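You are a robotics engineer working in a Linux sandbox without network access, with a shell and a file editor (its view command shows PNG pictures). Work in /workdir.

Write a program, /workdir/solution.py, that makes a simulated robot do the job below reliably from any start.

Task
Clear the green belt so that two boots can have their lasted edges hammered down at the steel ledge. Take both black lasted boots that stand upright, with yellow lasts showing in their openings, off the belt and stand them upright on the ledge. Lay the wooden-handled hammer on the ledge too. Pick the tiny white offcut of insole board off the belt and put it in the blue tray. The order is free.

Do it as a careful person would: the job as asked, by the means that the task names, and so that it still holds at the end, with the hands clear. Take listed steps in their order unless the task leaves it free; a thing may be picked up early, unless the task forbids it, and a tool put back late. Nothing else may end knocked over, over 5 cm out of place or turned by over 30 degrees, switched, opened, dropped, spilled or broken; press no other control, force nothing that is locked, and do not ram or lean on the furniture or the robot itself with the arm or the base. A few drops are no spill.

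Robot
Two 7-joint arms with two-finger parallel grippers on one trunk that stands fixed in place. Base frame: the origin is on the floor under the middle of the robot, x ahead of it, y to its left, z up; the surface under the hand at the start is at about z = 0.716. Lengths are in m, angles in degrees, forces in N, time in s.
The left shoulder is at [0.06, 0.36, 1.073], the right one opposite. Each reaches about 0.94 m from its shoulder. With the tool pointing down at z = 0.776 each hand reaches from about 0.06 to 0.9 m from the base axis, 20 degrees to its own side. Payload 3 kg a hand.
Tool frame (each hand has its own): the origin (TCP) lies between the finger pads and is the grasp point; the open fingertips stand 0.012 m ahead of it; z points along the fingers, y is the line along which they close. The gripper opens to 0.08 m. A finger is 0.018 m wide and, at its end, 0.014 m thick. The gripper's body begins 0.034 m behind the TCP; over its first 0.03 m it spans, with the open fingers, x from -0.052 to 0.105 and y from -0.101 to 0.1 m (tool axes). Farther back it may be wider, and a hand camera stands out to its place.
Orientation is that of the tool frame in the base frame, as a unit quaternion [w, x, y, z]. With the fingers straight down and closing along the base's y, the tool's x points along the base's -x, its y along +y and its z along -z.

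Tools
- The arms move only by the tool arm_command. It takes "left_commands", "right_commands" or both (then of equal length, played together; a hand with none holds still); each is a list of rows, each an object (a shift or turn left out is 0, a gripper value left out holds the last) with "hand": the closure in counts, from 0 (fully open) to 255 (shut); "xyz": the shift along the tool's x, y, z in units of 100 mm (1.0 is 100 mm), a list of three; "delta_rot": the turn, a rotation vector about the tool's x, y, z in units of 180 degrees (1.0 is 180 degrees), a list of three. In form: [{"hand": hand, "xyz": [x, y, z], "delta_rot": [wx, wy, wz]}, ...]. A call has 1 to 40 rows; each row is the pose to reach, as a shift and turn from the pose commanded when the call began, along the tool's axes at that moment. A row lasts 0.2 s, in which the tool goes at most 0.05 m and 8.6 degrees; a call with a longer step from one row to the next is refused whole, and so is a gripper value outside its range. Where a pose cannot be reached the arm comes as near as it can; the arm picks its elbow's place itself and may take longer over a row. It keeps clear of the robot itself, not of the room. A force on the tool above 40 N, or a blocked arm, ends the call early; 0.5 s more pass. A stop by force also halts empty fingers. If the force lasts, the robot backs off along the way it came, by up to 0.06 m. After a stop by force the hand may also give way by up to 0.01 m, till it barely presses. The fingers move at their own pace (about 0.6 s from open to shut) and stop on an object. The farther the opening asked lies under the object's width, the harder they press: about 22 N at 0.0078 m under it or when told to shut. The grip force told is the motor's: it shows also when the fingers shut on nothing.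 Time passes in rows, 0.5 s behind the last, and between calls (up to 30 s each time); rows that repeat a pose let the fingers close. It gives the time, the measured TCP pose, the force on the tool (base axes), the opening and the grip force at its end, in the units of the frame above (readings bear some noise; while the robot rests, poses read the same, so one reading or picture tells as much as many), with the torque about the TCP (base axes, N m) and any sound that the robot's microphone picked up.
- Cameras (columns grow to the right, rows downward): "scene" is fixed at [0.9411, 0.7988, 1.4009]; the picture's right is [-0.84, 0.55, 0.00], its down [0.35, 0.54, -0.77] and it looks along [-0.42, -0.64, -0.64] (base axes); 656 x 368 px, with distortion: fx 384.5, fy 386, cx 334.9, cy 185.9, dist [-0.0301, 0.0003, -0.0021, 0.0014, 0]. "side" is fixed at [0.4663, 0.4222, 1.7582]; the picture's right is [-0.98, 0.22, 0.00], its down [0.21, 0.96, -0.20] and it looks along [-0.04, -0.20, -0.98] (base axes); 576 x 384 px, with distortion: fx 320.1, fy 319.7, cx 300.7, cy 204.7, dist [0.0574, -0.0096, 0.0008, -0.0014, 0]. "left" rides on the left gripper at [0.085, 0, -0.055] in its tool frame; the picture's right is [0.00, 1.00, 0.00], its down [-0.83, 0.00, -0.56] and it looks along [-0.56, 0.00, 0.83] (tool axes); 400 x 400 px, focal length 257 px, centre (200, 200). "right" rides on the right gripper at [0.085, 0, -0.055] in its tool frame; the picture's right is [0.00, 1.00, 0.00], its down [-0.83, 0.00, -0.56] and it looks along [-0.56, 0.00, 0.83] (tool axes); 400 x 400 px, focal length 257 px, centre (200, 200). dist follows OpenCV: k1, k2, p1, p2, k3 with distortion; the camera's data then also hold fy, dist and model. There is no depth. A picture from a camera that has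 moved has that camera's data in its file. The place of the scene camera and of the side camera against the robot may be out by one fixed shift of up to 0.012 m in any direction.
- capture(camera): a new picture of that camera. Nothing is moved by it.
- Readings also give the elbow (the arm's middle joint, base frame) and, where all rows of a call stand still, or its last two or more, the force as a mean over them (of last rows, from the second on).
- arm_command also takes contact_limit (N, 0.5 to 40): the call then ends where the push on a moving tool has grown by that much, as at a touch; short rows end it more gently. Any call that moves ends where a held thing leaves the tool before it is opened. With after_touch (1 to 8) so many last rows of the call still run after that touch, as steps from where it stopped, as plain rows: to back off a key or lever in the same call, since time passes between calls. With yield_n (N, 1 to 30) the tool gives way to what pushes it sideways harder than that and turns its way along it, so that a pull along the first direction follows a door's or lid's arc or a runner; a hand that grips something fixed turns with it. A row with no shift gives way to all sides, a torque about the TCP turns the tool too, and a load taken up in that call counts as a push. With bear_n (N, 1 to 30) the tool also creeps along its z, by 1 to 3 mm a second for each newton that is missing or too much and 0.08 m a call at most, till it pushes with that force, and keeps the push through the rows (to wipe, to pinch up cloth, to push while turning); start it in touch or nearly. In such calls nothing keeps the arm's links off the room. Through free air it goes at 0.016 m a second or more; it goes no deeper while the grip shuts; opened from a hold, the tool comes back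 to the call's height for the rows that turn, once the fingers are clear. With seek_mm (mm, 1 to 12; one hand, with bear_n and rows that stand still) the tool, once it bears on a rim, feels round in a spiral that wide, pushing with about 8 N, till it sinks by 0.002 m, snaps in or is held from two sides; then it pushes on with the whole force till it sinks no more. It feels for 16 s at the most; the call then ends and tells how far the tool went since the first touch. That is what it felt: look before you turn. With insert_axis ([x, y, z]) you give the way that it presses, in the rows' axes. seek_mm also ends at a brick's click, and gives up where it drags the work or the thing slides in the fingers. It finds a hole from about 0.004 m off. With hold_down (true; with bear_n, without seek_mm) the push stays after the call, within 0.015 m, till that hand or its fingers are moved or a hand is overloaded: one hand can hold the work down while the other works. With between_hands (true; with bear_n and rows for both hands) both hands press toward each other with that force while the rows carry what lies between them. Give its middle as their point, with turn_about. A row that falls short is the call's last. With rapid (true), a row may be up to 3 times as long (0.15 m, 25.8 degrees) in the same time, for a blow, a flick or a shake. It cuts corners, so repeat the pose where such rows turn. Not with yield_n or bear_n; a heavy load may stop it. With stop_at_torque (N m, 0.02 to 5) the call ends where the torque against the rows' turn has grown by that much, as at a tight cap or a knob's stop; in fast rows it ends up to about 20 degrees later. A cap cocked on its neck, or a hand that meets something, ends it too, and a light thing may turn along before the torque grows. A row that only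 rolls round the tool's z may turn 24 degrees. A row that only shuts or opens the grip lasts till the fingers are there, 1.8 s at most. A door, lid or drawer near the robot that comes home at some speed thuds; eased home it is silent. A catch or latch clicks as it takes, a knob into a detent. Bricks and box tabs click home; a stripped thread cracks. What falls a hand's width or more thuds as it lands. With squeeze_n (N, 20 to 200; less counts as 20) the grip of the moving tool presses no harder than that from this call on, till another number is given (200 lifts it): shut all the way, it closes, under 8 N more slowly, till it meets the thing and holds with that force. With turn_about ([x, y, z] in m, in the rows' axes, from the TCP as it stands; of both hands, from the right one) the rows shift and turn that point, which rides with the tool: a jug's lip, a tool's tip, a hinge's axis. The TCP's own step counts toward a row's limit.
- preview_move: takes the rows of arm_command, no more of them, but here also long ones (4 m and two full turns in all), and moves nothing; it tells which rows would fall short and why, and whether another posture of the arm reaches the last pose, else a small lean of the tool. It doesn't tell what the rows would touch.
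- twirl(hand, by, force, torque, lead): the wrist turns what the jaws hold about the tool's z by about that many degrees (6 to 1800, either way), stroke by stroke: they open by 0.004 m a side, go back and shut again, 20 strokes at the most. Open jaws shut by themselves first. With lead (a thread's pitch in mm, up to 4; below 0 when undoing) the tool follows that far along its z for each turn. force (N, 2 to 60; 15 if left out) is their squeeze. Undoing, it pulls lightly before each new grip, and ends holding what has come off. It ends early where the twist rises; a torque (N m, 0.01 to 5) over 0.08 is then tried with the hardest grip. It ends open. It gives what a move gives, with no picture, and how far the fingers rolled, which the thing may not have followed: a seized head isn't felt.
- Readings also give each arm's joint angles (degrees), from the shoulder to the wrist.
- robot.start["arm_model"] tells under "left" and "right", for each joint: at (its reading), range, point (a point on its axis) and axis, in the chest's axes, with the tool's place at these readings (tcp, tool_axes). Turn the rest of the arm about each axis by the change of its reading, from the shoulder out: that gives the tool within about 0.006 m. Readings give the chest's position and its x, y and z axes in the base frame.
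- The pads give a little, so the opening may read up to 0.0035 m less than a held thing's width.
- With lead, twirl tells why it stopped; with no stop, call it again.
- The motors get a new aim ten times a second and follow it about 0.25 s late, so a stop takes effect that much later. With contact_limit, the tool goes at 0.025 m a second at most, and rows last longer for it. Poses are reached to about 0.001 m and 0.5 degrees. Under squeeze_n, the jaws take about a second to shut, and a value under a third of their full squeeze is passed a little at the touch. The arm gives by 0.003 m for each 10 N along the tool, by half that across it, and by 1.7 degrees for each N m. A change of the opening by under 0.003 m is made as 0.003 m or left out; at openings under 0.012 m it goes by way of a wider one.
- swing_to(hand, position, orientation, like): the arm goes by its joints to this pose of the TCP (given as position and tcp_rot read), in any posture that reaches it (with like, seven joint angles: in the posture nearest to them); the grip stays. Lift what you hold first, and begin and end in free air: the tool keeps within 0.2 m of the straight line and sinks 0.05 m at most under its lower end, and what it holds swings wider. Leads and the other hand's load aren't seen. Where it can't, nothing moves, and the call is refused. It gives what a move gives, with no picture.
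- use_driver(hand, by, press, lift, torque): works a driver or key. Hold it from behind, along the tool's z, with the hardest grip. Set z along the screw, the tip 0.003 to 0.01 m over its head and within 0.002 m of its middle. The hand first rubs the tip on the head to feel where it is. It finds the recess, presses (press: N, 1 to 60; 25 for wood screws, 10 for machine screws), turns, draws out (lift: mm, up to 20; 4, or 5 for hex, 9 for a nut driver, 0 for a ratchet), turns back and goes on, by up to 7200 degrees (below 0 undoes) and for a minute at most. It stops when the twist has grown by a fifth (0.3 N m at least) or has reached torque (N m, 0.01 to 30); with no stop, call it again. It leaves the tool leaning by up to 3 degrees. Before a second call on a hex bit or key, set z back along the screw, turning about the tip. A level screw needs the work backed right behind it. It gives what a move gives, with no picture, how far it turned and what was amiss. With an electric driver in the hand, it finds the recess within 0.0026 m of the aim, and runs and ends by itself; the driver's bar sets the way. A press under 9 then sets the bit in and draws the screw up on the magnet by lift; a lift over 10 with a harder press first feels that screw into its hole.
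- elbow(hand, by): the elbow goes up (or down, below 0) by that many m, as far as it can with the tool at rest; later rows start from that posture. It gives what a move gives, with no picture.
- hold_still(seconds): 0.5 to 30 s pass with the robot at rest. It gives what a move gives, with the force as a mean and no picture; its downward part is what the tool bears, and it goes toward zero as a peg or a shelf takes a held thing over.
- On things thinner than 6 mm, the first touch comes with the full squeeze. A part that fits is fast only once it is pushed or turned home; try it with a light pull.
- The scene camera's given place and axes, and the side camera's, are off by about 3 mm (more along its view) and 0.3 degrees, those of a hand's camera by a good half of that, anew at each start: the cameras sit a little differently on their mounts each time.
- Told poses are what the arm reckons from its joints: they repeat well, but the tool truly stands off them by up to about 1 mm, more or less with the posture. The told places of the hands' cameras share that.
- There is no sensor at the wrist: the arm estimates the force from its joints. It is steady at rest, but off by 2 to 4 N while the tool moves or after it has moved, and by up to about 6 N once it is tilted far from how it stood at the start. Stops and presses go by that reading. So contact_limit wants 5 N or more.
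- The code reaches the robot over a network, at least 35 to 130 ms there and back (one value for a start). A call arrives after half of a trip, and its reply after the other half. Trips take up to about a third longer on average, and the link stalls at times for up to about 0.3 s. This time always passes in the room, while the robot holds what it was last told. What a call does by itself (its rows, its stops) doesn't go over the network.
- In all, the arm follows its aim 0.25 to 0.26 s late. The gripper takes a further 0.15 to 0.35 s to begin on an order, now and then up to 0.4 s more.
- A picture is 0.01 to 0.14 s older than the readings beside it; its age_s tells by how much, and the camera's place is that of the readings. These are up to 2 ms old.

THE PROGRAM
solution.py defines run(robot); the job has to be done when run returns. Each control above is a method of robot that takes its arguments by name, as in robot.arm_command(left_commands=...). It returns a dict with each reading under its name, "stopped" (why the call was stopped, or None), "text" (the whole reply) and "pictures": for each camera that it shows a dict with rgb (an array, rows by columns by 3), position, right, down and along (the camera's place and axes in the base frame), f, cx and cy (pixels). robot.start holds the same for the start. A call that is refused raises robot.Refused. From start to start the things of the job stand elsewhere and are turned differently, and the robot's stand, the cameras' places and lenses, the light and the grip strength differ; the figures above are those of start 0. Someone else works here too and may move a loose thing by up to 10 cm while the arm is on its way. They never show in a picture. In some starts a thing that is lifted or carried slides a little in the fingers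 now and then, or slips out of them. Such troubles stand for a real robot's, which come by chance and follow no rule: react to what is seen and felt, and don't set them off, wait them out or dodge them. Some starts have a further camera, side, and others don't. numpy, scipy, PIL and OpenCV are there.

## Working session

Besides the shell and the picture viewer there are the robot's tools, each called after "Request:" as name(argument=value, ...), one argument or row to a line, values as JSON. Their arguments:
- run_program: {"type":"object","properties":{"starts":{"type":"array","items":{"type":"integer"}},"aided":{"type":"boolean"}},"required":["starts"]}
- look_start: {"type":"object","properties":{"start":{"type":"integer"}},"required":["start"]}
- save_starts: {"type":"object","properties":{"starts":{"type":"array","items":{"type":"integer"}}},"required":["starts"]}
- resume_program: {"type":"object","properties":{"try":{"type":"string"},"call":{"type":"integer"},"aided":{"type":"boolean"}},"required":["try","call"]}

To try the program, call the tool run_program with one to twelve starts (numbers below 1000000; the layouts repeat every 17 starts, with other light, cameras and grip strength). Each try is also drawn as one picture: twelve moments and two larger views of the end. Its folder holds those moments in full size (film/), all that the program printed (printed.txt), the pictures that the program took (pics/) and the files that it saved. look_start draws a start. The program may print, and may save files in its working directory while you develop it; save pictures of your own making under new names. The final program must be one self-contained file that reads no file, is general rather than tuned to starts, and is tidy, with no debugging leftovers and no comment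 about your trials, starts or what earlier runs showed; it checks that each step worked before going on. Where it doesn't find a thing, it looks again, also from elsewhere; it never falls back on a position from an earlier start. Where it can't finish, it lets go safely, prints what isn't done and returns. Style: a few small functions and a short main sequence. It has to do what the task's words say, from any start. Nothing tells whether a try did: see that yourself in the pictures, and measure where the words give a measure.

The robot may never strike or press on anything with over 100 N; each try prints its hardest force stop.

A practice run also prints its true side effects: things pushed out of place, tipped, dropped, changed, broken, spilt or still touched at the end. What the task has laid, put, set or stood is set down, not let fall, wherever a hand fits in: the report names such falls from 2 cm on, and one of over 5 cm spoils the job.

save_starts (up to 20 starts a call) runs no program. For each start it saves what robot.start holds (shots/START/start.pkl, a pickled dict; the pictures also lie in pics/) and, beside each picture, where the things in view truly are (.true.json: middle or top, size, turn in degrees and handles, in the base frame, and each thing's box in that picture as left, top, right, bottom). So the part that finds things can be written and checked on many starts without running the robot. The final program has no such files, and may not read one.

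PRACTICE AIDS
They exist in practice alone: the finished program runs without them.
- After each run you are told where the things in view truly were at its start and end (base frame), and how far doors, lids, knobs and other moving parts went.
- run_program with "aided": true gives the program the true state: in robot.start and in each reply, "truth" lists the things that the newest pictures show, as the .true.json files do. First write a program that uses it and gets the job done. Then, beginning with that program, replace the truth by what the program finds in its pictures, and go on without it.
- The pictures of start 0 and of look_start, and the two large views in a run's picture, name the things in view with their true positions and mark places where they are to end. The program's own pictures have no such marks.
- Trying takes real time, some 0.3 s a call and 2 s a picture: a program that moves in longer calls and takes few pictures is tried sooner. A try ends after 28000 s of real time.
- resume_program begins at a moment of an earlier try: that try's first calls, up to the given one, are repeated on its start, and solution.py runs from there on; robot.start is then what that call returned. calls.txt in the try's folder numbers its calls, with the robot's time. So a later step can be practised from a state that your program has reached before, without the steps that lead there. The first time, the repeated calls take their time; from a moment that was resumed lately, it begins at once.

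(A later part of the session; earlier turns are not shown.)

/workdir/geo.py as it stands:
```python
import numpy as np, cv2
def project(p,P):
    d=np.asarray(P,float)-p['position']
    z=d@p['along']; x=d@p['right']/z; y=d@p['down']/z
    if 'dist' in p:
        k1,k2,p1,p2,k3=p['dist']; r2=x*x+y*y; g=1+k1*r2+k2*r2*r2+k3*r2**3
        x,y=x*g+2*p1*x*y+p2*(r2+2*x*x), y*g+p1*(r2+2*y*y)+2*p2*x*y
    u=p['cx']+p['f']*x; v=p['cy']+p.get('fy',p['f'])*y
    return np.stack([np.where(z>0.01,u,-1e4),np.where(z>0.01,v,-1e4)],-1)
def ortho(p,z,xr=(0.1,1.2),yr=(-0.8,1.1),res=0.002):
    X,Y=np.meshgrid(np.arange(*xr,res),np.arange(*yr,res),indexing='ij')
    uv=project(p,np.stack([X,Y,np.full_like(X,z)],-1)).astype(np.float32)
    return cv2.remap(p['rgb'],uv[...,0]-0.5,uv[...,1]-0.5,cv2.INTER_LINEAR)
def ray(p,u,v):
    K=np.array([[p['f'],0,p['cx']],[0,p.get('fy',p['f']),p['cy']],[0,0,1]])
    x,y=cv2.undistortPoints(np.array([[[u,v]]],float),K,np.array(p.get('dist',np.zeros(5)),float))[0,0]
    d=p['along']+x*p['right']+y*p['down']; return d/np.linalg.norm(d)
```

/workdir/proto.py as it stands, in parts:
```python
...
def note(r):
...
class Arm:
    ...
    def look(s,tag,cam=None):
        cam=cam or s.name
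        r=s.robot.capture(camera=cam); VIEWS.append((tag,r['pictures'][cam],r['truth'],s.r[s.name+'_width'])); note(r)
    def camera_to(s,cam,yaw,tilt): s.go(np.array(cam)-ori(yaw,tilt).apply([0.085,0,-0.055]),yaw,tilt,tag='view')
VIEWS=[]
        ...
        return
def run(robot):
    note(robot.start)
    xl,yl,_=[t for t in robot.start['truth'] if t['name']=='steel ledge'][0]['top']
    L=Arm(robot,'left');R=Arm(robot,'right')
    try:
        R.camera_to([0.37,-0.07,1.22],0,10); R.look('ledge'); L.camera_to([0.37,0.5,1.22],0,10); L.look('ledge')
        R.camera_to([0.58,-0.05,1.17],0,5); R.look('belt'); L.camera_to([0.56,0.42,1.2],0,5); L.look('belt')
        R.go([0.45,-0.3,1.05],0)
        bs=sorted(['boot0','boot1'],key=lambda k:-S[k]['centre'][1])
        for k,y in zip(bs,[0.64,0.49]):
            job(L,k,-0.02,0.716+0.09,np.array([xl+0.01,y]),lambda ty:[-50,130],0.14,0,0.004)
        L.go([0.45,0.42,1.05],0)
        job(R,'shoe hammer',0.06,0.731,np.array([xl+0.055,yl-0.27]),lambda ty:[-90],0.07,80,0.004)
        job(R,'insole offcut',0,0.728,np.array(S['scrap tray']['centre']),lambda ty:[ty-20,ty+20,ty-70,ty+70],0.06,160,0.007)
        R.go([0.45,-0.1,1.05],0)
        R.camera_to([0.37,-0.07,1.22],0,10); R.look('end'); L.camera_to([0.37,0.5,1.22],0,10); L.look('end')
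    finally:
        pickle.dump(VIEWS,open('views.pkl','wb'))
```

Request:
run_program(
  starts=[4,1,2,9],
  aided=true,
)

```text
start 4: the program crashed; ended at 128 s after 107 calls; force stops 0; side effects: none; picture: runs/006_start4/film.png
truly, at the start (base frame, m): insole offcut middle [0.767, 0.116, 0.717], turned 63.0 degrees; scrap tray middle [0.38, 0.302, 0.737], turned 55.0 degrees; shoe hammer middle [0.697, -0.013, 0.729], turned -13.0 degrees; steel ledge top [0.407, 0.15, 0.72], turned 0.0 degrees; lasted boot middle [0.623, 0.217, 0.779], turned 28.0 degrees; lasted boot middle [0.738, 0.467, 0.779], turned 30.0 degrees; lasting pincers middle [0.354, -0.086, 0.728], turned -97.0 degrees; green pincer handle middle [0.33, -0.076, 0.728], turned to 12.9 degrees (shut 0.0, open 32.0); line lamp switch middle [0.117, 0.536, 1.2], turned to 12.0 degrees (shut -12.0, open 12.0); flask cap middle [0.252, 0.522, 0.636], turned 0.0 degrees; outer heel margin of the first open boot middle [0.346, -0.33, 0.79], turned to 72.0 degrees (shut 0.0, open 125.0); half-lasted boot middle [0.43, -0.381, 0.755], turned -89.0 degrees
truly, at the end (base frame, m): insole offcut middle [0.767, 0.116, 0.717], turned 63.0 degrees; scrap tray middle [0.38, 0.302, 0.737], turned 55.0 degrees; shoe hammer middle [0.471, -0.12, 0.733], turned -90.0 degrees; steel ledge top [0.407, 0.15, 0.72], turned 0.0 degrees; lasted boot middle [0.411, 0.496, 0.783], turned -50.0 degrees; lasted boot middle [0.417, 0.64, 0.783], turned -50.0 degrees; line lamp switch middle [0.117, 0.536, 1.2], turned to 12.0 degrees (shut -12.0, open 12.0); lasting pincers middle [0.354, -0.086, 0.728], turned -97.0 degrees
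truly, parts that move: green pincer handle turns from 0 (shut) to 32 (open) degrees: 12.9 at the start, 12.9 to 12.9 on the way, 12.9 at the end; line lamp switch turns from -12 (shut) to 12 (open) degrees: 12 at the start, 12 to 12 on the way, 12 at the end; outer heel margin of the first open boot turns from 0 (shut) to 125 (open) degrees: 72 at the start, 72 to 72 on the way, 72 at the end; outer ball margin of the first open boot turns from 0 (shut) to 125 (open) degrees: 72 at the start, 72 to 72 on the way, 72 at the end
212 45.6 q [24.7, 26.2, -0.3, 145.1, 1.6, 8.9, -67.1] el [0.2539, -0.2712, 1.32] 
      ~ shoe hammer [0.471, -0.12, 0.745] -90.0 2
  STOP stopped in row 12 (right hand): the force on the tool changed by as much as was asked; the commanded
r set err 0.0074 118.4 [0.4624, -0.18, 0.7335] F [0.1, -0.9, -2.1] w 0.0212 44.9 q [24.3, 28.5, 0.0, 144.1, 1.3, 8.0, -67.4] el [0.2631, -0.2681, 1.3111] 
      ~ shoe hammer [0.471, -0.12, 0.733] -90.0 3
r grip 119.5 [0.4625, -0.18, 0.7336] F [-0.6, 0.0, 0.6] w 0.0552 0.2 q [24.1, 28.5, 0.2, 144.3, 1.4, 7.2, -67.5] el [0.264, -0.269, 1.311] 
r  err 0.0013 121.1 [0.4614, -0.1795, 0.7941] F [0.9, -0.4, -0.9] w 0.0552 0.0 q [25.3, 17.2, -1.0, 147.7, 0.2, 15.0, -66.2] el [0.216, -0.288, 1.3501] 
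r  err 0.0008 122.7 [0.4616, -0.1793, 0.9793] F [0.0, 0.0, -2.4] w 0.08 0.1 q [24.6, -10.8, -0.3, 145.7, -0.4, 45.0, -65.8] el [0.0801, -0.3511, 1.399] 
== insole offcut [0.767 0.116 0.728] 63.0 -> [0.38  0.302 0.737] 43.0
r  err 0.0001 123.5 [0.4617, -0.1793, 0.9794] F [-1.0, -0.3, 0.6] w 0.08 0.0 q [24.7, -10.7, -0.6, 145.6, 0.2, 45.2, -66.4] el [0.0811, -0.351, 1.3988] 
r view err 0.0552 126.4 [0.7157, 0.0551, 0.9357] F [-0.5, 0.1, 0.1] w 0.08 0.1 q [33.4, 68.6, 0.7, 27.8, -5.4, 91.0, -33.0] el [0.3301, -0.1809, 1.1119] 
r hover err 0.1314 127.9 [0.7164, 0.0559, 0.9333] F [1.2, -1.6, 2.1] w 0.03 0.1 q [33.4, 69.1, 0.6, 27.1, -5.2, 91.0, -32.2] el [0.3299, -0.18, 1.109] 
Traceback (most recent call last):
  File "solution.py", line 110, in run
    job(R,'insole offcut',0,0.728,np.array(S['scrap tray']['centre']),lambda ty:[ty-20,ty+20,ty-70,ty+70],0.06,160,0.007)
    ~~~^^^^^^^^^^^^^^^^^^^^^^^^^^^^^^^^^^^^^^^^^^^^^^^^^^^^^^^^^^^^^^^^^^^^^^^^^^^^^^^^^^^^^^^^^^^^^^^^^^^^^^^^^^^^^^^^^^
  File "solution.py", line 76, in job
    A.go(g+[0,0,0.045],y0,tag='low'); A.look('low '+key)
    ~~~~^^^^^^^^^^^^^^^^^^^^^^^^^^^^
  File "solution.py", line 43, in go
    s.r=s.robot.arm_command(**{s.name+'_commands':rows},**kw)
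        ~~~~~~~~~~~~~~~~~~~^^^^^^^^^^^^^^^^^^^^^^^^^^^^^^^^^^
Refused: row 1 steps farther than a row can; nothing moved

start 1: the program ran to its end; ended at 142 s after 106 calls; force stops 0; side effects: none; picture: runs/006_start1/film.png
truly, at the start (base frame, m): insole offcut middle [0.603, 0.1, 0.717], turned 96.0 degrees; scrap tray middle [0.319, 0.164, 0.739], turned 42.0 degrees; shoe hammer middle [0.615, -0.004, 0.729], turned 7.0 degrees; steel ledge top [0.357, 0.15, 0.72], turned 0.0 degrees; lasted boot middle [0.606, 0.261, 0.779], turned -90.0 degrees; lasted boot middle [0.663, 0.484, 0.779], turned -23.0 degrees
truly, at the end (base frame, m): insole offcut middle [0.319, 0.165, 0.727], turned 76.0 degrees; scrap tray middle [0.319, 0.164, 0.739], turned 42.0 degrees; shoe hammer middle [0.421, -0.12, 0.733], turned -90.0 degrees; steel ledge top [0.357, 0.15, 0.72], turned 0.0 degrees; lasted boot middle [0.583, 0.28, 0.779], turned -87.0 degrees; lasted boot middle [0.368, 0.639, 0.783], turned -50.0 degrees; line lamp switch middle [0.067, 0.536, 1.2], turned to 12.0 degrees (shut -12.0, open 12.0); lasting pincers middle [0.304, -0.086, 0.728], turned -97.0 degrees
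truly, parts that move: line lamp switch turns from -12 (shut) to 12 (open) degrees: 12 at the start, 12 to 12 on the way, 12 at the end; outer heel margin of the first open boot turns from 0 (shut) to 125 (open) degrees: 72 at the start, 72 to 72 on the way, 72 at the end; outer ball margin of the first open boot turns from 0 (shut) to 125 (open) degrees: 72 at the start, 72 to 72 on the way, 72 at the end; green pincer handle turns from 0 (shut) to 32 (open) degrees: 12.9 at the start, 12.9 to 12.9 on the way, 12.9 at the end; inner heel margin of the first open boot turns from 0 (shut) to 125 (open) degrees: 72 at the start, 72 to 72 on the way, 72 at the end
he commanded 
r touch err 0.0052 119.5 [0.6033, 0.1001, 0.7292] F [-1.5, 0.2, 1.4] w 0.0304 0.1 q [37.5, 57.6, 3.4, 81.6, -4.3, 41.1, -53.4] el [0.304, -0.167, 1.1732] 
r off err 0.0004 120.3 [0.603, 0.0999, 0.73] F [-1.4, 0.6, 0.9] w 0.0304 0.1 q [37.5, 57.3, 3.4, 82.3, -4.3, 40.3, -53.4] el [0.3028, -0.1669, 1.1751] 
r grip 122.2 [0.6028, 0.0997, 0.7298] F [-1.5, 0.5, 0.7] w 0.009 19.9 q [37.5, 57.2, 3.4, 82.4, -4.3, 40.2, -53.4] el [0.3028, -0.1669, 1.1751] 
r lift err 0.0004 123.6 [0.6029, 0.0998, 0.7594] F [-0.2, 0.9, -0.4] w 0.009 19.8 q [37.2, 53.8, 3.7, 83.7, -4.4, 42.9, -53.3] el [0.2982, -0.1721, 1.193] 
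      ~ insole offcut [0.603, 0.1, 0.748] 96.0 1
r lift err 0.0006 124.7 [0.6026, 0.0993, 0.788] F [-0.3, 0.9, -0.5] w 0.009 19.7 q [36.9, 50.2, 4.0, 85.7, -4.4, 44.1, -53.3] el [0.293, -0.1781, 1.212] 
      ~ insole offcut [0.603, 0.1, 0.776] 96.0 1
r carry err 0.0008 127.7 [0.3193, 0.1634, 0.7885] F [1.3, 1.0, 1.5] w 0.009 20.1 q [62.0, 32.9, 1.5, 118.5, -2.3, 28.9, -11.1] el [0.1711, -0.1459, 1.2939] 
      ~ insole offcut [0.32, 0.164, 0.777] 76.0 1
r lower err 0.0004 130.0 [0.3192, 0.1644, 0.7488] F [0.7, 2.1, 1.0] w 0.009 19.9 q [61.7, 38.3, 1.8, 117.0, -2.3, 24.5, -10.8] el [0.1811, -0.1289, 1.2699] 
      ~ insole offcut [0.32, 0.165, 0.737] 76.0 1
  STOP stopped in row 9 (right hand): the force on the tool changed by as much as was asked; the commanded 
r set err 0.0099 132.4 [0.3192, 0.1646, 0.7387] F [-0.3, 2.4, 1.4] w 0.009 20.2 q [61.5, 39.8, 1.9, 116.1, -2.3, 24.3, -10.9] el [0.184, -0.125, 1.263] 
      ~ insole offcut [0.319, 0.165, 0.727] 76.0 1
r grip 133.6 [0.3192, 0.1646, 0.7386] F [-0.3, 2.4, 1.4] w 0.03 0.0 q [61.6, 39.9, 1.9, 116.1, -2.3, 24.4, -10.9] el [0.184, -0.125, 1.263] 
r  err 0.0011 135.0 [0.3188, 0.165, 0.7995] F [-0.5, 0.3, -0.9] w 0.03 0.1 q [61.7, 31.5, 2.0, 118.9, -2.8, 29.5, -10.2] el [0.1691, -0.151, 1.2992] 
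r  err 0.0013 136.7 [0.3191, 0.1642, 0.979] F [2.6, 1.3, 0.4] w 0.08 0.1 q [59.2, 12.2, 4.7, 117.0, -1.2, 50.9, -11.5] el [0.1299, -0.2301, 1.365] 
r  err 0.0011 139.4 [0.4493, -0.1008, 1.0499] F [0.2, 1.2, 0.5] w 0.08 0.0 q [44.9, -12.5, -10.9, 135.7, -2.6, 56.4, 35.8] el [0.078, -0.3639, 1.3991] 
r view err 0.0017 140.8 [0.4443, -0.0688, 1.1522] F [-0.7, 0.9, -0.5] w 0.08 0.0 q [45.5, -8.9, -9.9, 115.2, 4.2, 82.0, 34.9] el [0.0918, -0.348, 1.3979] 
l view err 0.0012 142.3 [0.4438, 0.5003, 1.1522] F [-0.2, 0.4, 1.4] w 0.08 0.1 q [-35.2, -21.7, 14.3, 127.1, 1.7, 83.3, -22.9] el [0.0372, 0.319, 1.396]

start 2: the program crashed; ended at 129 s after 99 calls; force stops 0; side effects: none; picture: runs/006_start2/film.png
truly, at the start (base frame, m): insole offcut middle [0.757, 0.102, 0.717], turned 122.0 degrees; scrap tray middle [0.344, 0.287, 0.737], turned -119.0 degrees; shoe hammer middle [0.76, -0.016, 0.729], turned -176.0 degrees; steel ledge top [0.357, 0.15, 0.72], turned 0.0 degrees; lasted boot middle [0.545, 0.225, 0.779], turned -99.0 degrees; lasted boot middle [0.639, 0.454, 0.779], turned 23.0 degrees
truly, at the end (base frame, m): insole offcut middle [0.757, 0.102, 0.717], turned 122.0 degrees; scrap tray middle [0.344, 0.287, 0.737], turned -119.0 degrees; shoe hammer middle [0.419, -0.119, 0.733], turned -90.0 degrees; steel ledge top [0.357, 0.15, 0.72], turned 0.0 degrees; lasted boot middle [0.367, 0.49, 0.783], turned -50.0 degrees; lasted boot middle [0.367, 0.64, 0.783], turned -50.0 degrees
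truly, parts that move: outer heel margin of the first open boot turns from 0 (shut) to 125 (open) degrees: 72 at the start, 72 to 72 on the way, 72 at the end; outer ball margin of the first open boot turns from 0 (shut) to 125 (open) degrees: 72 at the start, 72 to 72 on the way, 72 at the end; green pincer handle turns from 0 (shut) to 32 (open) degrees: 12.9 at the start, 12.9 to 12.9 on the way, 12.9 at the end
256, -0.3071, 1.329] 
      ~ shoe hammer [0.421, -0.12, 0.745] -90.0 2
  STOP stopped in row 8 (right hand): the force on the tool changed by as much as was asked; the commanded 
r set err 0.0127 117.3 [0.4119, -0.1803, 0.7397] F [0.2, 2.5, -4.2] w 0.0211 38.4 q [11.6, 25.4, 8.1, 150.5, -33.5, 6.1, -37.7] el [0.2632, -0.307, 1.3239] 
      ~ shoe hammer [0.42, -0.12, 0.738] -90.0 2
r grip 118.5 [0.4115, -0.1795, 0.7397] F [0.0, -0.1, -1.8] w 0.0551 0.1 q [12.6, 25.4, 7.1, 150.7, -34.1, 5.2, -37.0] el [0.2621, -0.304, 1.3231] 
      ~ shoe hammer [0.419, -0.119, 0.733] -90.0 3
r  err 0.0011 120.1 [0.4124, -0.1798, 0.8003] F [0.8, 2.5, -1.4] w 0.0551 0.0 q [-0.7, 13.4, 22.8, 155.0, -21.8, 13.7, -47.2] el [0.208, -0.33, 1.3629] 
r  err 0.0018 122.0 [0.4106, -0.1797, 0.98] F [0.4, 0.8, -3.7] w 0.08 0.1 q [-1.7, -21.7, 30.0, 153.5, 14.4, 46.3, -73.5] el [0.0109, -0.3169, 1.393] 
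== insole offcut [0.757 0.102 0.728] 122.0 -> [0.344 0.287 0.737] 102.0
r  err 0.0002 123.0 [0.4108, -0.1798, 0.9799] F [0.4, 1.2, -2.8] w 0.08 0.0 q [-1.7, -21.5, 29.8, 153.2, 14.6, 46.8, -73.3] el [0.0119, -0.3179, 1.3929] 
r view err 0.0335 126.4 [0.7432, 0.0614, 0.9328] F [0.0, 0.0, -0.4] w 0.08 0.0 q [27.9, 71.7, 23.1, 25.7, -30.9, 85.6, -81.2] el [0.331, -0.18, 1.1] 
r hover err 0.1052 128.4 [0.743, 0.064, 0.9251] F [0.4, -0.4, 0.1] w 0.0299 0.2 q [28.0, 72.1, 22.6, 26.1, -30.1, 84.7, -81.7] el [0.331, -0.1798, 1.0978] 
Traceback (most recent call last):
  File "solution.py", line 110, in run
    job(R,'insole offcut',0,0.728,np.array(S['scrap tray']['centre']),lambda ty:[ty-20,ty+20,ty-70,ty+70],0.06,160,0.007)
    ~~~^^^^^^^^^^^^^^^^^^^^^^^^^^^^^^^^^^^^^^^^^^^^^^^^^^^^^^^^^^^^^^^^^^^^^^^^^^^^^^^^^^^^^^^^^^^^^^^^^^^^^^^^^^^^^^^^^^
  File "solution.py", line 76, in job
    A.go(g+[0,0,0.045],y0,tag='low'); A.look('low '+key)
    ~~~~^^^^^^^^^^^^^^^^^^^^^^^^^^^^
  File "solution.py", line 43, in go
    s.r=s.robot.arm_command(**{s.name+'_commands':rows},**kw)
        ~~~~~~~~~~~~~~~~~~~^^^^^^^^^^^^^^^^^^^^^^^^^^^^^^^^^^
Refused: row 1 steps farther than a row can; nothing moved

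start 9: the program ran to its end; ended at 152 s after 128 calls; force stops 0; side effects: none; picture: runs/006_start9/film.png
truly, at the start (base frame, m): insole offcut middle [0.584, -0.103, 0.717], turned -112.0 degrees; scrap tray middle [0.324, 0.179, 0.739], turned 18.0 degrees; shoe hammer middle [0.842, -0.01, 0.729], turned 174.0 degrees; steel ledge top [0.357, 0.15, 0.72], turned 0.0 degrees; lasted boot middle [0.576, 0.246, 0.779], turned -19.0 degrees; lasted boot middle [0.615, 0.395, 0.779], turned -9.0 degrees
truly, at the end (base frame, m): insole offcut middle [0.323, 0.178, 0.727], turned -132.0 degrees; scrap tray middle [0.324, 0.179, 0.739], turned 18.0 degrees; shoe hammer middle [0.842, -0.01, 0.729], turned 174.0 degrees; steel ledge top [0.357, 0.15, 0.72], turned 0.0 degrees; lasted boot middle [0.367, 0.489, 0.783], turned -50.0 degrees; lasted boot middle [0.367, 0.639, 0.783], turned -50.0 degrees; lasting pincers middle [0.304, -0.086, 0.728], turned -97.0 degrees
truly, parts that move: line lamp switch turns from -12 (shut) to 12 (open) degrees: 12 at the start, 12 to 12 on the way, 12 at the end; outer heel margin of the first open boot turns from 0 (shut) to 125 (open) degrees: 72 at the start, 72 to 72 on the way, 72 at the end; outer ball margin of the first open boot turns from 0 (shut) to 125 (open) degrees: 72 at the start, 72 to 72 on the way, 72 at the end; green pincer handle turns from 0 (shut) to 32 (open) degrees: 12.9 at the start, 12.9 to 12.9 on the way, 12.9 at the end
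] w 0.0296 0.1 q [17.4, 41.6, 7.6, 115.6, -12.8, 23.6, -32.9] el [0.315, -0.2689, 1.2549] 
r off err 0.0007 128.5 [0.5845, -0.1034, 0.7281] F [1.7, 2.1, 0.0] w 0.0296 0.0 q [17.4, 41.6, 7.6, 115.6, -12.8, 23.6, -32.8] el [0.3149, -0.268, 1.2549] 
r grip 130.2 [0.5846, -0.1036, 0.7292] F [1.6, 2.0, 0.3] w 0.009 19.0 q [17.4, 41.5, 7.7, 115.6, -12.8, 23.7, -32.9] el [0.3151, -0.2689, 1.256] 
r lift err 0.0015 131.7 [0.584, -0.1024, 0.7585] F [0.5, 2.6, -2.0] w 0.009 18.5 q [16.6, 37.4, 8.7, 117.3, -12.1, 26.2, -33.2] el [0.302, -0.2751, 1.2751] 
      ~ insole offcut [0.584, -0.102, 0.747] -112.0 1
r lift err 0.0009 132.8 [0.584, -0.1033, 0.7883] F [0.3, 1.1, -1.6] w 0.009 19.0 q [15.7, 33.3, 9.8, 118.7, -11.3, 28.9, -33.9] el [0.289, -0.2812, 1.292] 
      ~ insole offcut [0.584, -0.103, 0.777] -112.0 1
r carry err 0.0006 136.7 [0.3235, 0.179, 0.7876] F [1.2, 0.5, -0.6] w 0.009 18.6 q [54.8, 35.2, 8.8, 114.9, -10.7, 30.7, 23.2] el [0.1928, -0.149, 1.2839] 
      ~ insole offcut [0.323, 0.179, 0.776] -132.0 2
r lower err 0.0003 139.0 [0.3241, 0.1793, 0.7483] F [1.8, 2.9, -1.0] w 0.009 18.4 q [55.0, 40.5, 8.2, 113.4, -11.3, 26.4, 23.2] el [0.2041, -0.1341, 1.2598] 
      ~ insole offcut [0.324, 0.18, 0.737] -132.0 1
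  STOP stopped in row 9 (right hand): the force on the tool changed by as much as was asked; the commanded 
r set err 0.0100 141.4 [0.3245, 0.1794, 0.7382] F [1.9, 0.2, -0.3] w 0.009 18.5 q [55.7, 42.0, 7.6, 112.3, -11.5, 26.7, 24.0] el [0.2041, -0.1291, 1.2531] 
      ~ insole offcut [0.324, 0.18, 0.727] -132.0 1
r grip 142.6 [0.3242, 0.1789, 0.7382] F [2.6, 1.1, -1.4] w 0.03 0.0 q [55.7, 41.9, 7.6, 112.4, -11.5, 26.7, 24.0] el [0.204, -0.129, 1.2541] 
      ~ insole offcut [0.323, 0.178, 0.727] -132.0 1
r  err 0.0007 144.3 [0.3237, 0.1787, 0.7978] F [1.5, 1.1, -1.3] w 0.03 0.0 q [54.3, 34.0, 9.4, 115.1, -10.1, 31.9, 23.0] el [0.1919, -0.1541, 1.2899] 
r  err 0.0006 146.0 [0.3236, 0.1783, 0.9804] F [0.9, 2.2, -1.9] w 0.08 0.0 q [50.9, 14.7, 13.7, 113.7, -4.5, 52.1, 19.2] el [0.1439, -0.225, 1.358] 
r  err 0.0018 149.1 [0.4505, -0.0985, 1.0491] F [0.9, 0.7, 0.2] w 0.08 0.0 q [33.3, -11.8, 0.5, 135.2, 0.2, 56.6, 33.5] el [0.0729, -0.3498, 1.399] 
r view err 0.0007 150.3 [0.4437, -0.0704, 1.1508] F [0.1, 1.6, -2.3] w 0.08 0.0 q [33.9, -9.3, 0.8, 115.9, 5.7, 81.4, 33.6] el [0.084, -0.3419, 1.398] 
l view err 0.0014 151.9 [0.4429, 0.5005, 1.1513] F [1.1, -1.1, 0.7] w 0.0796 0.1 q [-21.5, -21.1, 2.4, 127.3, -2.3, 83.2, -19.0] el [0.027, 0.343, 1.397]
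```

```bash
cd /workdir; f(){ sed 's/ q \[.* el \[[^]]*\]//; s/ err 0.00[0-9]*//' $1 | cut -c1-130; }; echo ---1; f runs/006_start1/printed.txt | awk '/== boot0/,/== shoe/' | head -30; echo ---9; f runs/006_start9/printed.txt | awk '/== shoe/,/== insole/' | head -30; echo ---4;  f runs/006_start4/printed.txt | grep -n -E 'MOVED|LOST|FALL|left the'; echo ---2; f runs/006_start2/printed.txt | grep -n -E 'MOVED|LOST|FALL|left the'
```

```text
---1
== boot0 [0.606 0.281 0.806] -90.0 -> [0.367 0.49 ] -50
l  40.8 [0.3545, 0.656, 0.9809] F [0.4, 2.1, -0.1] w 0.0794 0.0 
l view 43.8 [0.6065, 0.2865, 1.0082] F [-0.3, 0.9, 1.7] w 0.0794 0.1 
l hover 45.2 [0.6057, 0.2815, 0.9055] F [0.3, 1.8, -0.2] w 0.0794 0.1 
l low 46.4 [0.606, 0.2805, 0.8512] F [-0.9, 0.1, 1.2] w 0.0794 0.0 
l down 49.5 [0.6062, 0.2819, 0.8066] F [0.0, -0.1, 1.8] w 0.0794 0.1 
l grip 51.8 [0.6061, 0.2815, 0.8067] F [0.4, 0.2, 2.0] w 0.0396 29.0 
l lift 53.3 [0.6063, 0.2822, 0.8359] F [0.0, -0.7, -5.1] w 0.0396 29.6 
      ~ boot0 [0.605, 0.261, 0.808] -91.0 0
l lift 55.2 [0.6055, 0.2818, 0.9463] F [-0.6, 0.5, -2.9] w 0.0396 29.6 
      ~ boot0 [0.605, 0.261, 0.919] -90.0 1
  STOP stopped in row 3 (left hand): the held thing left the tool; the commanded pose is now the measured o
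l carry err 0.2684 56.3 [0.5549, 0.3272, 0.9464] F [-0.8, 0.3, 0.8] w 0.0198 0.1 [('heard', 'thud')]
      ~ boot0 [0.583, 0.28, 0.779] -87.0 0
l lower 68.8 [0.3533, 0.5054, 0.8228] F [1.0, 0.7, 1.5] w 0.0 23.3 
l set 72.2 [0.3548, 0.5056, 0.8026] F [0.7, 0.1, 1.5] w 0.0 23.4 
l grip 73.6 [0.3548, 0.5057, 0.8026] F [0.5, 0.1, 1.6] w 0.08 0.1 
l  75.2 [0.355, 0.505, 0.8627] F [-0.5, 1.1, 0.3] w 0.08 0.0 
l  76.6 [0.3548, 0.5056, 0.9796] F [-1.0, 0.2, 1.1] w 0.08 0.1 
l  79.5 [0.4503, 0.4198, 1.0503] F [0.3, 0.7, 0.5] w 0.08 0.1 
== shoe hammer [0.67455277 0.00331216 0.731     ] 7.0 -> [ 0.412 -0.12 ] -90
---9
== shoe hammer [ 0.78232869 -0.00372829  0.731     ] 174.0 -> [ 0.412 -0.12 ] -90
r  77.1 [0.4503, -0.3003, 1.0503] F [0.3, 0.6, -0.3] w 0.08 0.1 
r view err 0.0643 80.7 [0.7665, -0.0452, 0.9468] F [1.2, 3.0, -0.4] w 0.08 0.1 
r hover 82.3 [0.7809, -0.0034, 0.8304] F [-0.3, 3.0, -0.8] w 0.055 0.0 
r low err 0.0108 83.5 [0.7808, -0.0046, 0.7867] F [-0.3, 1.8, 1.1] w 0.055 0.1 
r down err 0.0435 85.0 [0.7792, -0.0053, 0.7744] F [0.4, 1.1, 0.0] w 0.055 0.0 
r grip 86.8 [0.7792, -0.0053, 0.7743] F [0.4, 0.9, -0.1] w 0.0 19.8 
r lift 88.2 [0.7782, -0.0052, 0.8037] F [-0.8, 1.9, 0.9] w 0.0 19.6 
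r lift 89.2 [0.7792, -0.0051, 0.8013] F [2.3, 0.1, -0.2] w 0.0 19.6 
LOST right_gripper_force: 19.6
right_joint angles: [26.8, 76.1, -1.2, 34.8, 1.0, 69.3, 31.7]
right_elbow: [0.3517, -0.215, 1.069]
right joints allow a turn about the tool's z of: [90.0, -250.0]
chest position: [0.0002, 0.0002, 1.0728]
chest axes: [[1.0, 0.0, -0.0001], [0.0, 1.0, 0.0], [0.0001, 0.0, 1.0]]
r grip 90.8 [0.7792, -0.0051, 0.8018] F [0.4, 1.4, -0.6] w 0.0794 0.0 
== shoe hammer [ 0.78232869 -0.00372829  0.731     ] 174.0 -> [ 0.412 -0.12 ] -90
r  92.3 [0.779, -0.0055, 0.9295] F [1.5, 1.8, -2.8] w 0.0794 0.0 
r view err 0.0361 93.2 [0.7803, -0.0056, 0.9303] F [0.0, 2.5, -1.9] w 0.0794 0.0 
r hover err 0.0961 94.6 [0.7795, -0.0065, 0.927] F [0.7, 2.0, -1.7] w 0.0554 0.0 
r low 96.4 [0.7798, -0.004, 0.7762] F [-0.7, 1.5, -2.6] w 0.0554 0.1 
r down err 0.0454 97.3 [0.7799, -0.004, 0.7763] F [-0.7, 1.5, -2.6] w 0.0554 0.0 
r grip 99.1 [0.7799, -0.004, 0.7763] F [-0.7, 1.5, -2.5] w 0.0 20.6 
r lift 100.5 [0.7796, -0.0047, 0.8049] F [-0.4, 3.6, 0.4] w 0.0 20.0 
r lift 101.4 [0.7797, -0.005, 0.8019] F [1.6, 0.9, -0.4] w 0.0 20.3 
LOST h: 0.0
right_gripper_force: 20.3
right_joint angles: [26.5, 74.6, -0.7, 37.6, 0.8, 67.4, 32.1]
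right_elbow: [0.353, -0.215, 1.0768]
right joints allow a turn about the tool's z of: [90.0, -250.0]
---4
12:MOVED LATE
25:  STOP stopped in row 3 (left hand): the held thing left the tool; the commanded pose is now the measured o
28:LOST .3799, 1.393]
33:stopped in row 3 (left hand): the held thing left the tool; the commanded pose is now the measured one
---2
61:  STOP stopped in row 6 (right hand): the held thing left the tool; the commanded pose is now the measured 
64:LOST , -0.2759, 1.2979]
68:stopped in row 6 (right hand): the held thing left the tool; the commanded pose is now the measured one
```

```bash
cd /workdir; cat > mont.py <<'E'
import pickle,sys,numpy as np,cv2
V=pickle.load(open(sys.argv[1],'rb'))
idx=[int(a) for a in sys.argv[3:]] or range(len(V))
s=int(sys.argv[2]); ims=[]
for i in idx:
    im=cv2.resize(V[i][1]['rgb'],(s,s),interpolation=cv2.INTER_AREA)[...,::-1].copy()
    cv2.putText(im,f'{i} {V[i][0]}',(2,12),0,0.42,(0,255,255)); ims.append(im)
n=max(1,1600//s)
while len(ims)%n and len(ims)>n: ims.append(ims[0]*0)
cv2.imwrite('v/o.png',np.vstack([np.hstack(ims[i:i+n]) for i in range(0,len(ims),n)]))
E
python3 mont.py runs/006_start1/views.pkl 200; grep -h -E '^l (set|lower|carry)' runs/006_start{4,2}/printed.txt | sed 's/F \[.*\] w//' | cut -c1-170
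```

```text
l carry err 0.2458 30.6 [0.6132, 0.5261, 0.9455]  0.0 34.9 q [-13.4, 13.9, -3.4, 120.1, 1.2, 45.9, -7.4] el [0.2099, 0.401, 1.3601] [('heard', 'thud')]
l carry err 0.0006 47.6 [0.4043, 0.6559, 0.9461]  0.0384 44.4 q [-27.1, -4.8, -13.7, 144.7, -1.9, 40.1, -89.0] el [0.0988, 0.4019, 1.395] 
l lower err 0.0010 53.1 [0.4045, 0.6544, 0.8217]  0.0384 44.4 q [-28.0, 14.0, -11.2, 146.0, 7.2, 20.6, -95.9] el [0.1888, 0.4472, 1.3601] 
l set err 0.0076 56.0 [0.4043, 0.6555, 0.8092]  0.0384 44.6 q [-28.9, 16.3, -10.2, 145.4, 8.5, 19.0, -96.9] el [0.199, 0.453, 1.3542] 
l carry err 0.0007 78.1 [0.4042, 0.5054, 0.9453]  0.038 39.6 q [-19.3, -18.2, -4.0, 159.2, -1.8, 39.0, -71.9] el [0.039, 0.3591, 1.399] 
l lower err 0.0008 84.4 [0.4048, 0.5057, 0.8217]  0.0336 42.3 q [-18.3, 5.2, -4.2, 160.3, 2.6, 14.6, -74.6] el [0.1631, 0.4001, 1.38] 
l set err 0.0139 86.3 [0.4049, 0.5056, 0.8158]  0.0336 42.4 q [-18.0, 6.6, -4.5, 160.4, 1.1, 12.8, -73.6] el [0.1699, 0.4019, 1.3779] 
l carry err 0.0014 29.8 [0.3549, 0.6556, 0.9449]  0.0386 38.1 q [-18.2, -11.5, -27.7, 151.1, -8.3, 39.9, -88.7] el [0.056, 0.3991, 1.397] 
l lower err 0.0002 35.5 [0.3541, 0.6552, 0.8219]  0.0386 38.9 q [-18.3, 10.8, -23.9, 152.5, 14.5, 18.0, -105.8] el [0.1761, 0.434, 1.3691] 
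l set err 0.0085 38.4 [0.3546, 0.6552, 0.8102]  0.0386 38.3 q [-19.8, 13.2, -21.6, 152.0, 17.6, 16.4, -108.1] el [0.1879, 0.4379, 1.363] 
l carry err 0.0014 63.0 [0.3529, 0.5046, 0.9461]  0.0386 38.5 q [-17.2, -27.9, -10.5, 166.9, -7.7, 41.1, -70.2] el [-0.017, 0.3517, 1.3901] 
l lower err 0.0013 68.7 [0.3551, 0.5048, 0.8228]  0.0386 38.2 q [-12.2, 0.0, -13.9, 168.4, 1.1, 11.6, -77.2] el [0.1342, 0.396, 1.389] 
l set err 0.0079 71.7 [0.3546, 0.5055, 0.81]  0.0386 38.6 q [-12.2, 3.3, -12.5, 167.9, 6.3, 9.0, -81.0] el [0.153, 0.3979, 1.3841] 
```

View /workdir/v/o.png

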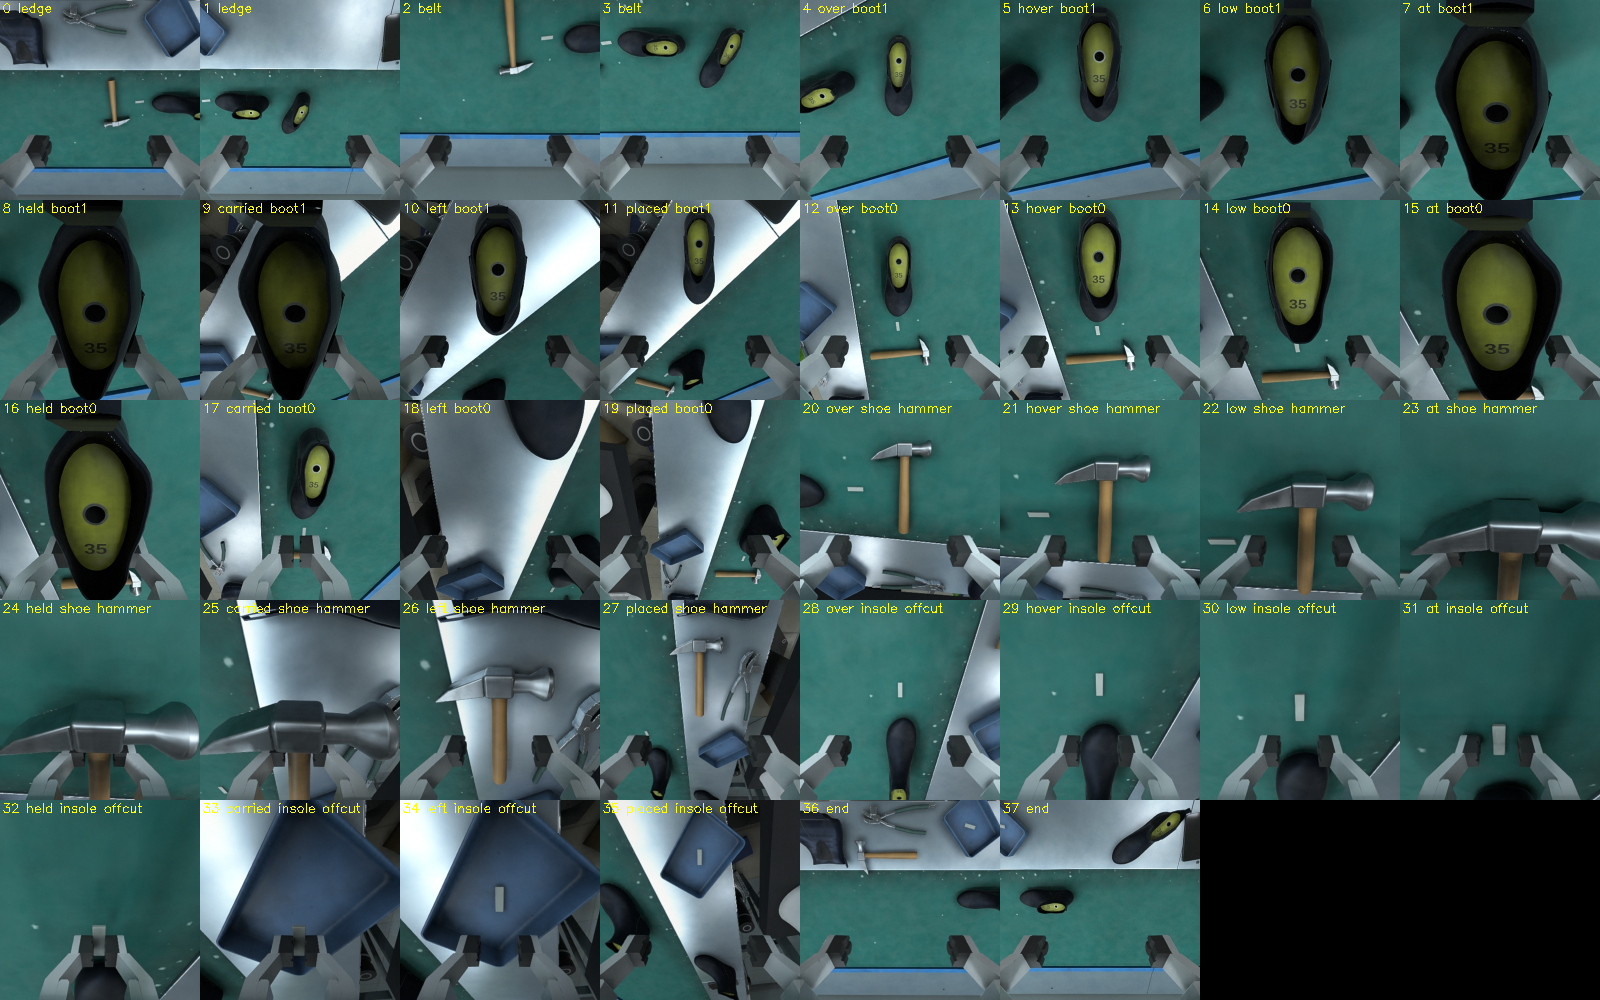

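```bash
cd /workdir; cat > fitboot.py <<'E'
import pickle,numpy as np,cv2
from geo import *
V=pickle.load(open('views8.pkl','rb'))
keep=[i for i in range(36) if i not in (5,12,13,15,22,23,24,30,31)]
def evidence(p):
    im=cv2.resize(cv2.GaussianBlur(p['rgb'].astype(np.float32),(0,0),0.5),None,fx=2,fy=2)
    r,g,b=im.transpose(2,0,1)
    belt=np.median(im[(g>1.5*r)&(g>0.88*b)&(g>35)],0)
    r,g,b=(im*np.array([43,93,92])/belt).transpose(2,0,1)
    green=cv2.GaussianBlur(g-(r+b)/2,(0,0),1.2)
    dark=(np.maximum(g,b)<72)&((green<0.13*g+1.5))
    yellow=(g>1.15*b)&(r>0.65*g)
    E=np.where(dark|yellow,1.,-1.); E[530:,:230]=0;E[530:,570:]=0
    return E.astype(np.float32)
D=[(V[i][0],V[i][1],evidence(V[i][1])) for i in keep]
A=np.linspace(0,2*np.pi,20,endpoint=False)
def ring(xb,xf,hw,z): return np.c_[(xb+xf)/2+(xf-xb)/2*np.cos(A),hw*np.sin(A),np.full(20,z)]/1000
rear=[[-110,10,26,1],[-113,20,33,15],[-108,10,29,50],[-104,-5,22,90],[-107,0,24,112]]
front=[[-20,100,33,2],[-30,113,41,18],[-40,95,33,36],[-60,45,26,54],[-70,10,22,74],[-80,-3,20,92]]
tab=[[-109,-105,6,105],[-114,-110,6,126]]
x=np.array(sum(rear+front+tab,[])+[630,180,23,628,466,81],float)
def pieces(x):
    R=[ring(*r) for r in x[:-6].reshape(-1,4)]
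    return np.array([np.vstack([R[i],R[i+1]]) for i in range(len(R)-1) if i not in (4,10)])
def sil(p,P,pose):
    a=np.radians(pose[2]);R=np.array([[np.cos(a),-np.sin(a),0],[np.sin(a),np.cos(a),0],[0,0,1]])
    uv=project(p,P@R.T+[pose[0]/1e3,pose[1]/1e3,0.716])*2-0.5
    lo=np.floor(uv.min((0,1))).astype(int).clip(0,799);hi=np.ceil(uv.max((0,1))).astype(int).clip(0,799)+1
    m=np.zeros((hi-lo)[::-1],np.uint8)
    for q in ((uv-lo)*16).astype(np.int32): cv2.fillConvexPoly(m,cv2.convexHull(q),1,8,4)
    return m,lo,hi
def score(x):
    P=pieces(x);s=0
    for k,p,E in D:
        m,lo,hi=sil(p,P,x[-6+3*k:][:3]); s+=(E[lo[1]:hi[1],lo[0]:hi[0]]*m).sum()
    return s
best=score(x)
fixed=[len(x)-6+i for i in range(6)]
for step in [3,2,2,1,1,1,0.5]:
    for i in range(len(x)):
        if i in fixed: continue
        for sg in (1,-1):
            while True:
                y=x.copy();y[i]+=sg*step;s=score(y)
                if s>best+20*step: best,x=s,y
                else: break
    print(step,best,flush=True)
print(x[:-6].reshape(-1,4).tolist())
ims=[]
for k,p,E in D[::2][:12]:
    m,lo,hi=sil(p,pieces(x),x[-6+3*k:][:3]);M=np.zeros((800,800),np.uint8);M[lo[1]:hi[1],lo[0]:hi[0]]=m
    im=np.dstack([(E>0)*255,M*255,(E>0)*255]).astype(np.uint8)
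    ims.append(cv2.resize(im[140:660,140:660],(260,260),interpolation=cv2.INTER_AREA))
cv2.imwrite('v/o.png',np.vstack([np.hstack(ims[:6]),np.hstack(ims[6:])]))
E
time python3 fitboot.py
```

```text
3 1.053885e+06
2 1.062725e+06
2 1.063327e+06
1 1.063967e+06
1 1.064045e+06
1 1.064045e+06
0.5 1.064513e+06
[[-112.5, -12.0, 32.0, 4.0], [-114.0, 30.0, 32.0, 14.5], [-108.0, 10.5, 29.0, 51.0], [-98.0, -15.0, 26.0, 93.5], [-109.0, -1.0, 17.5, 112.0], [-56.5, 114.0, 36.0, 0.0], [-17.0, 113.0, 41.0, 17.0], [-45.0, 95.0, 36.0, 33.0], [-60.0, 6.0, 28.5, 50.5], [-70.0, -8.0, 22.0, 74.0], [-80.0, -6.5, 20.0, 92.5], [-82.0, -105.0, 4.5, 105.0], [-108.5, -105.0, 5.0, 124.0]]
real	0m4.379s
user	0m4.371s
sys	0m0.108s
```

View /workdir/v/o.png

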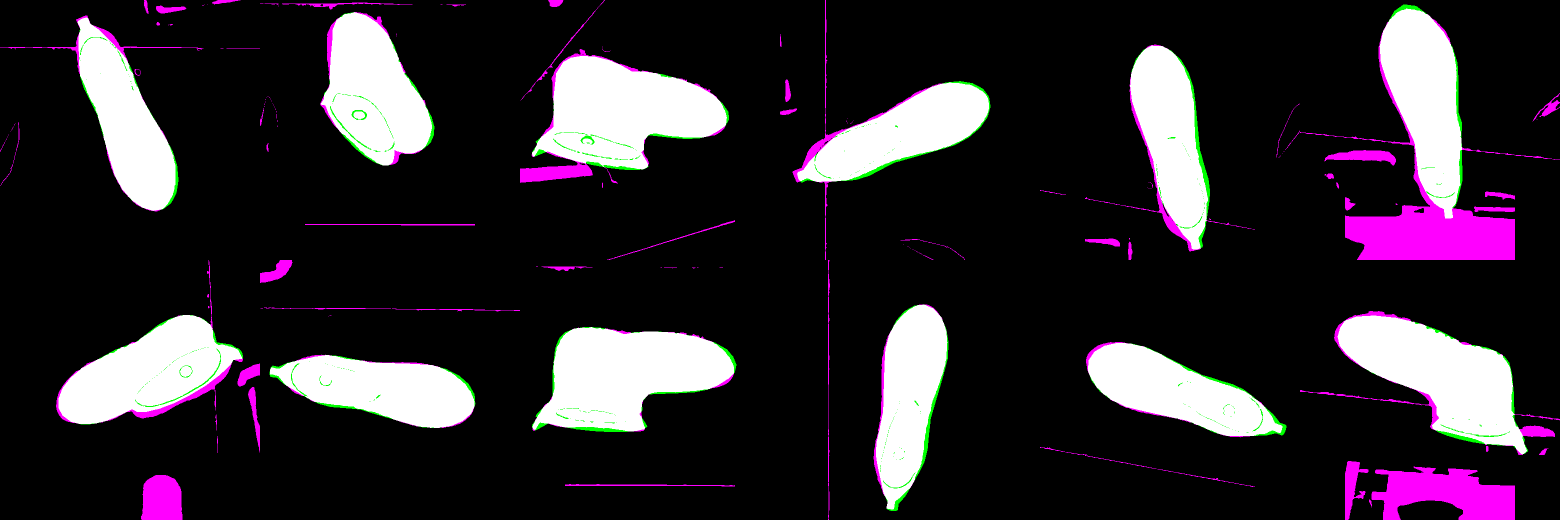

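```bash
cd /workdir; python3 - <<'E'
s=open('proto.py').read()
s=s[:s.index('def run(robot)')]
open('protolib.py','w').write(s)
open('solution.py','w').write(s+'''
def run(robot):
    note(robot.start)
    L=Arm(robot,'left');R=Arm(robot,'right')
    for a in (L,R): a.info=lambda tag='':None
    R.camera_to([0.35,-0.07,1.22],0,15); R.look('ledge'); L.camera_to([0.35,0.5,1.22],0,15); L.look('ledge')
    R.camera_to([0.58,-0.07,1.17],0,5); R.look('belt'); L.camera_to([0.56,0.42,1.2],0,5); L.look('belt')
    pickle.dump((VIEWS,robot.start['truth']),open('survey.pkl','wb'))
''')
E
```

```text
(no output)
```

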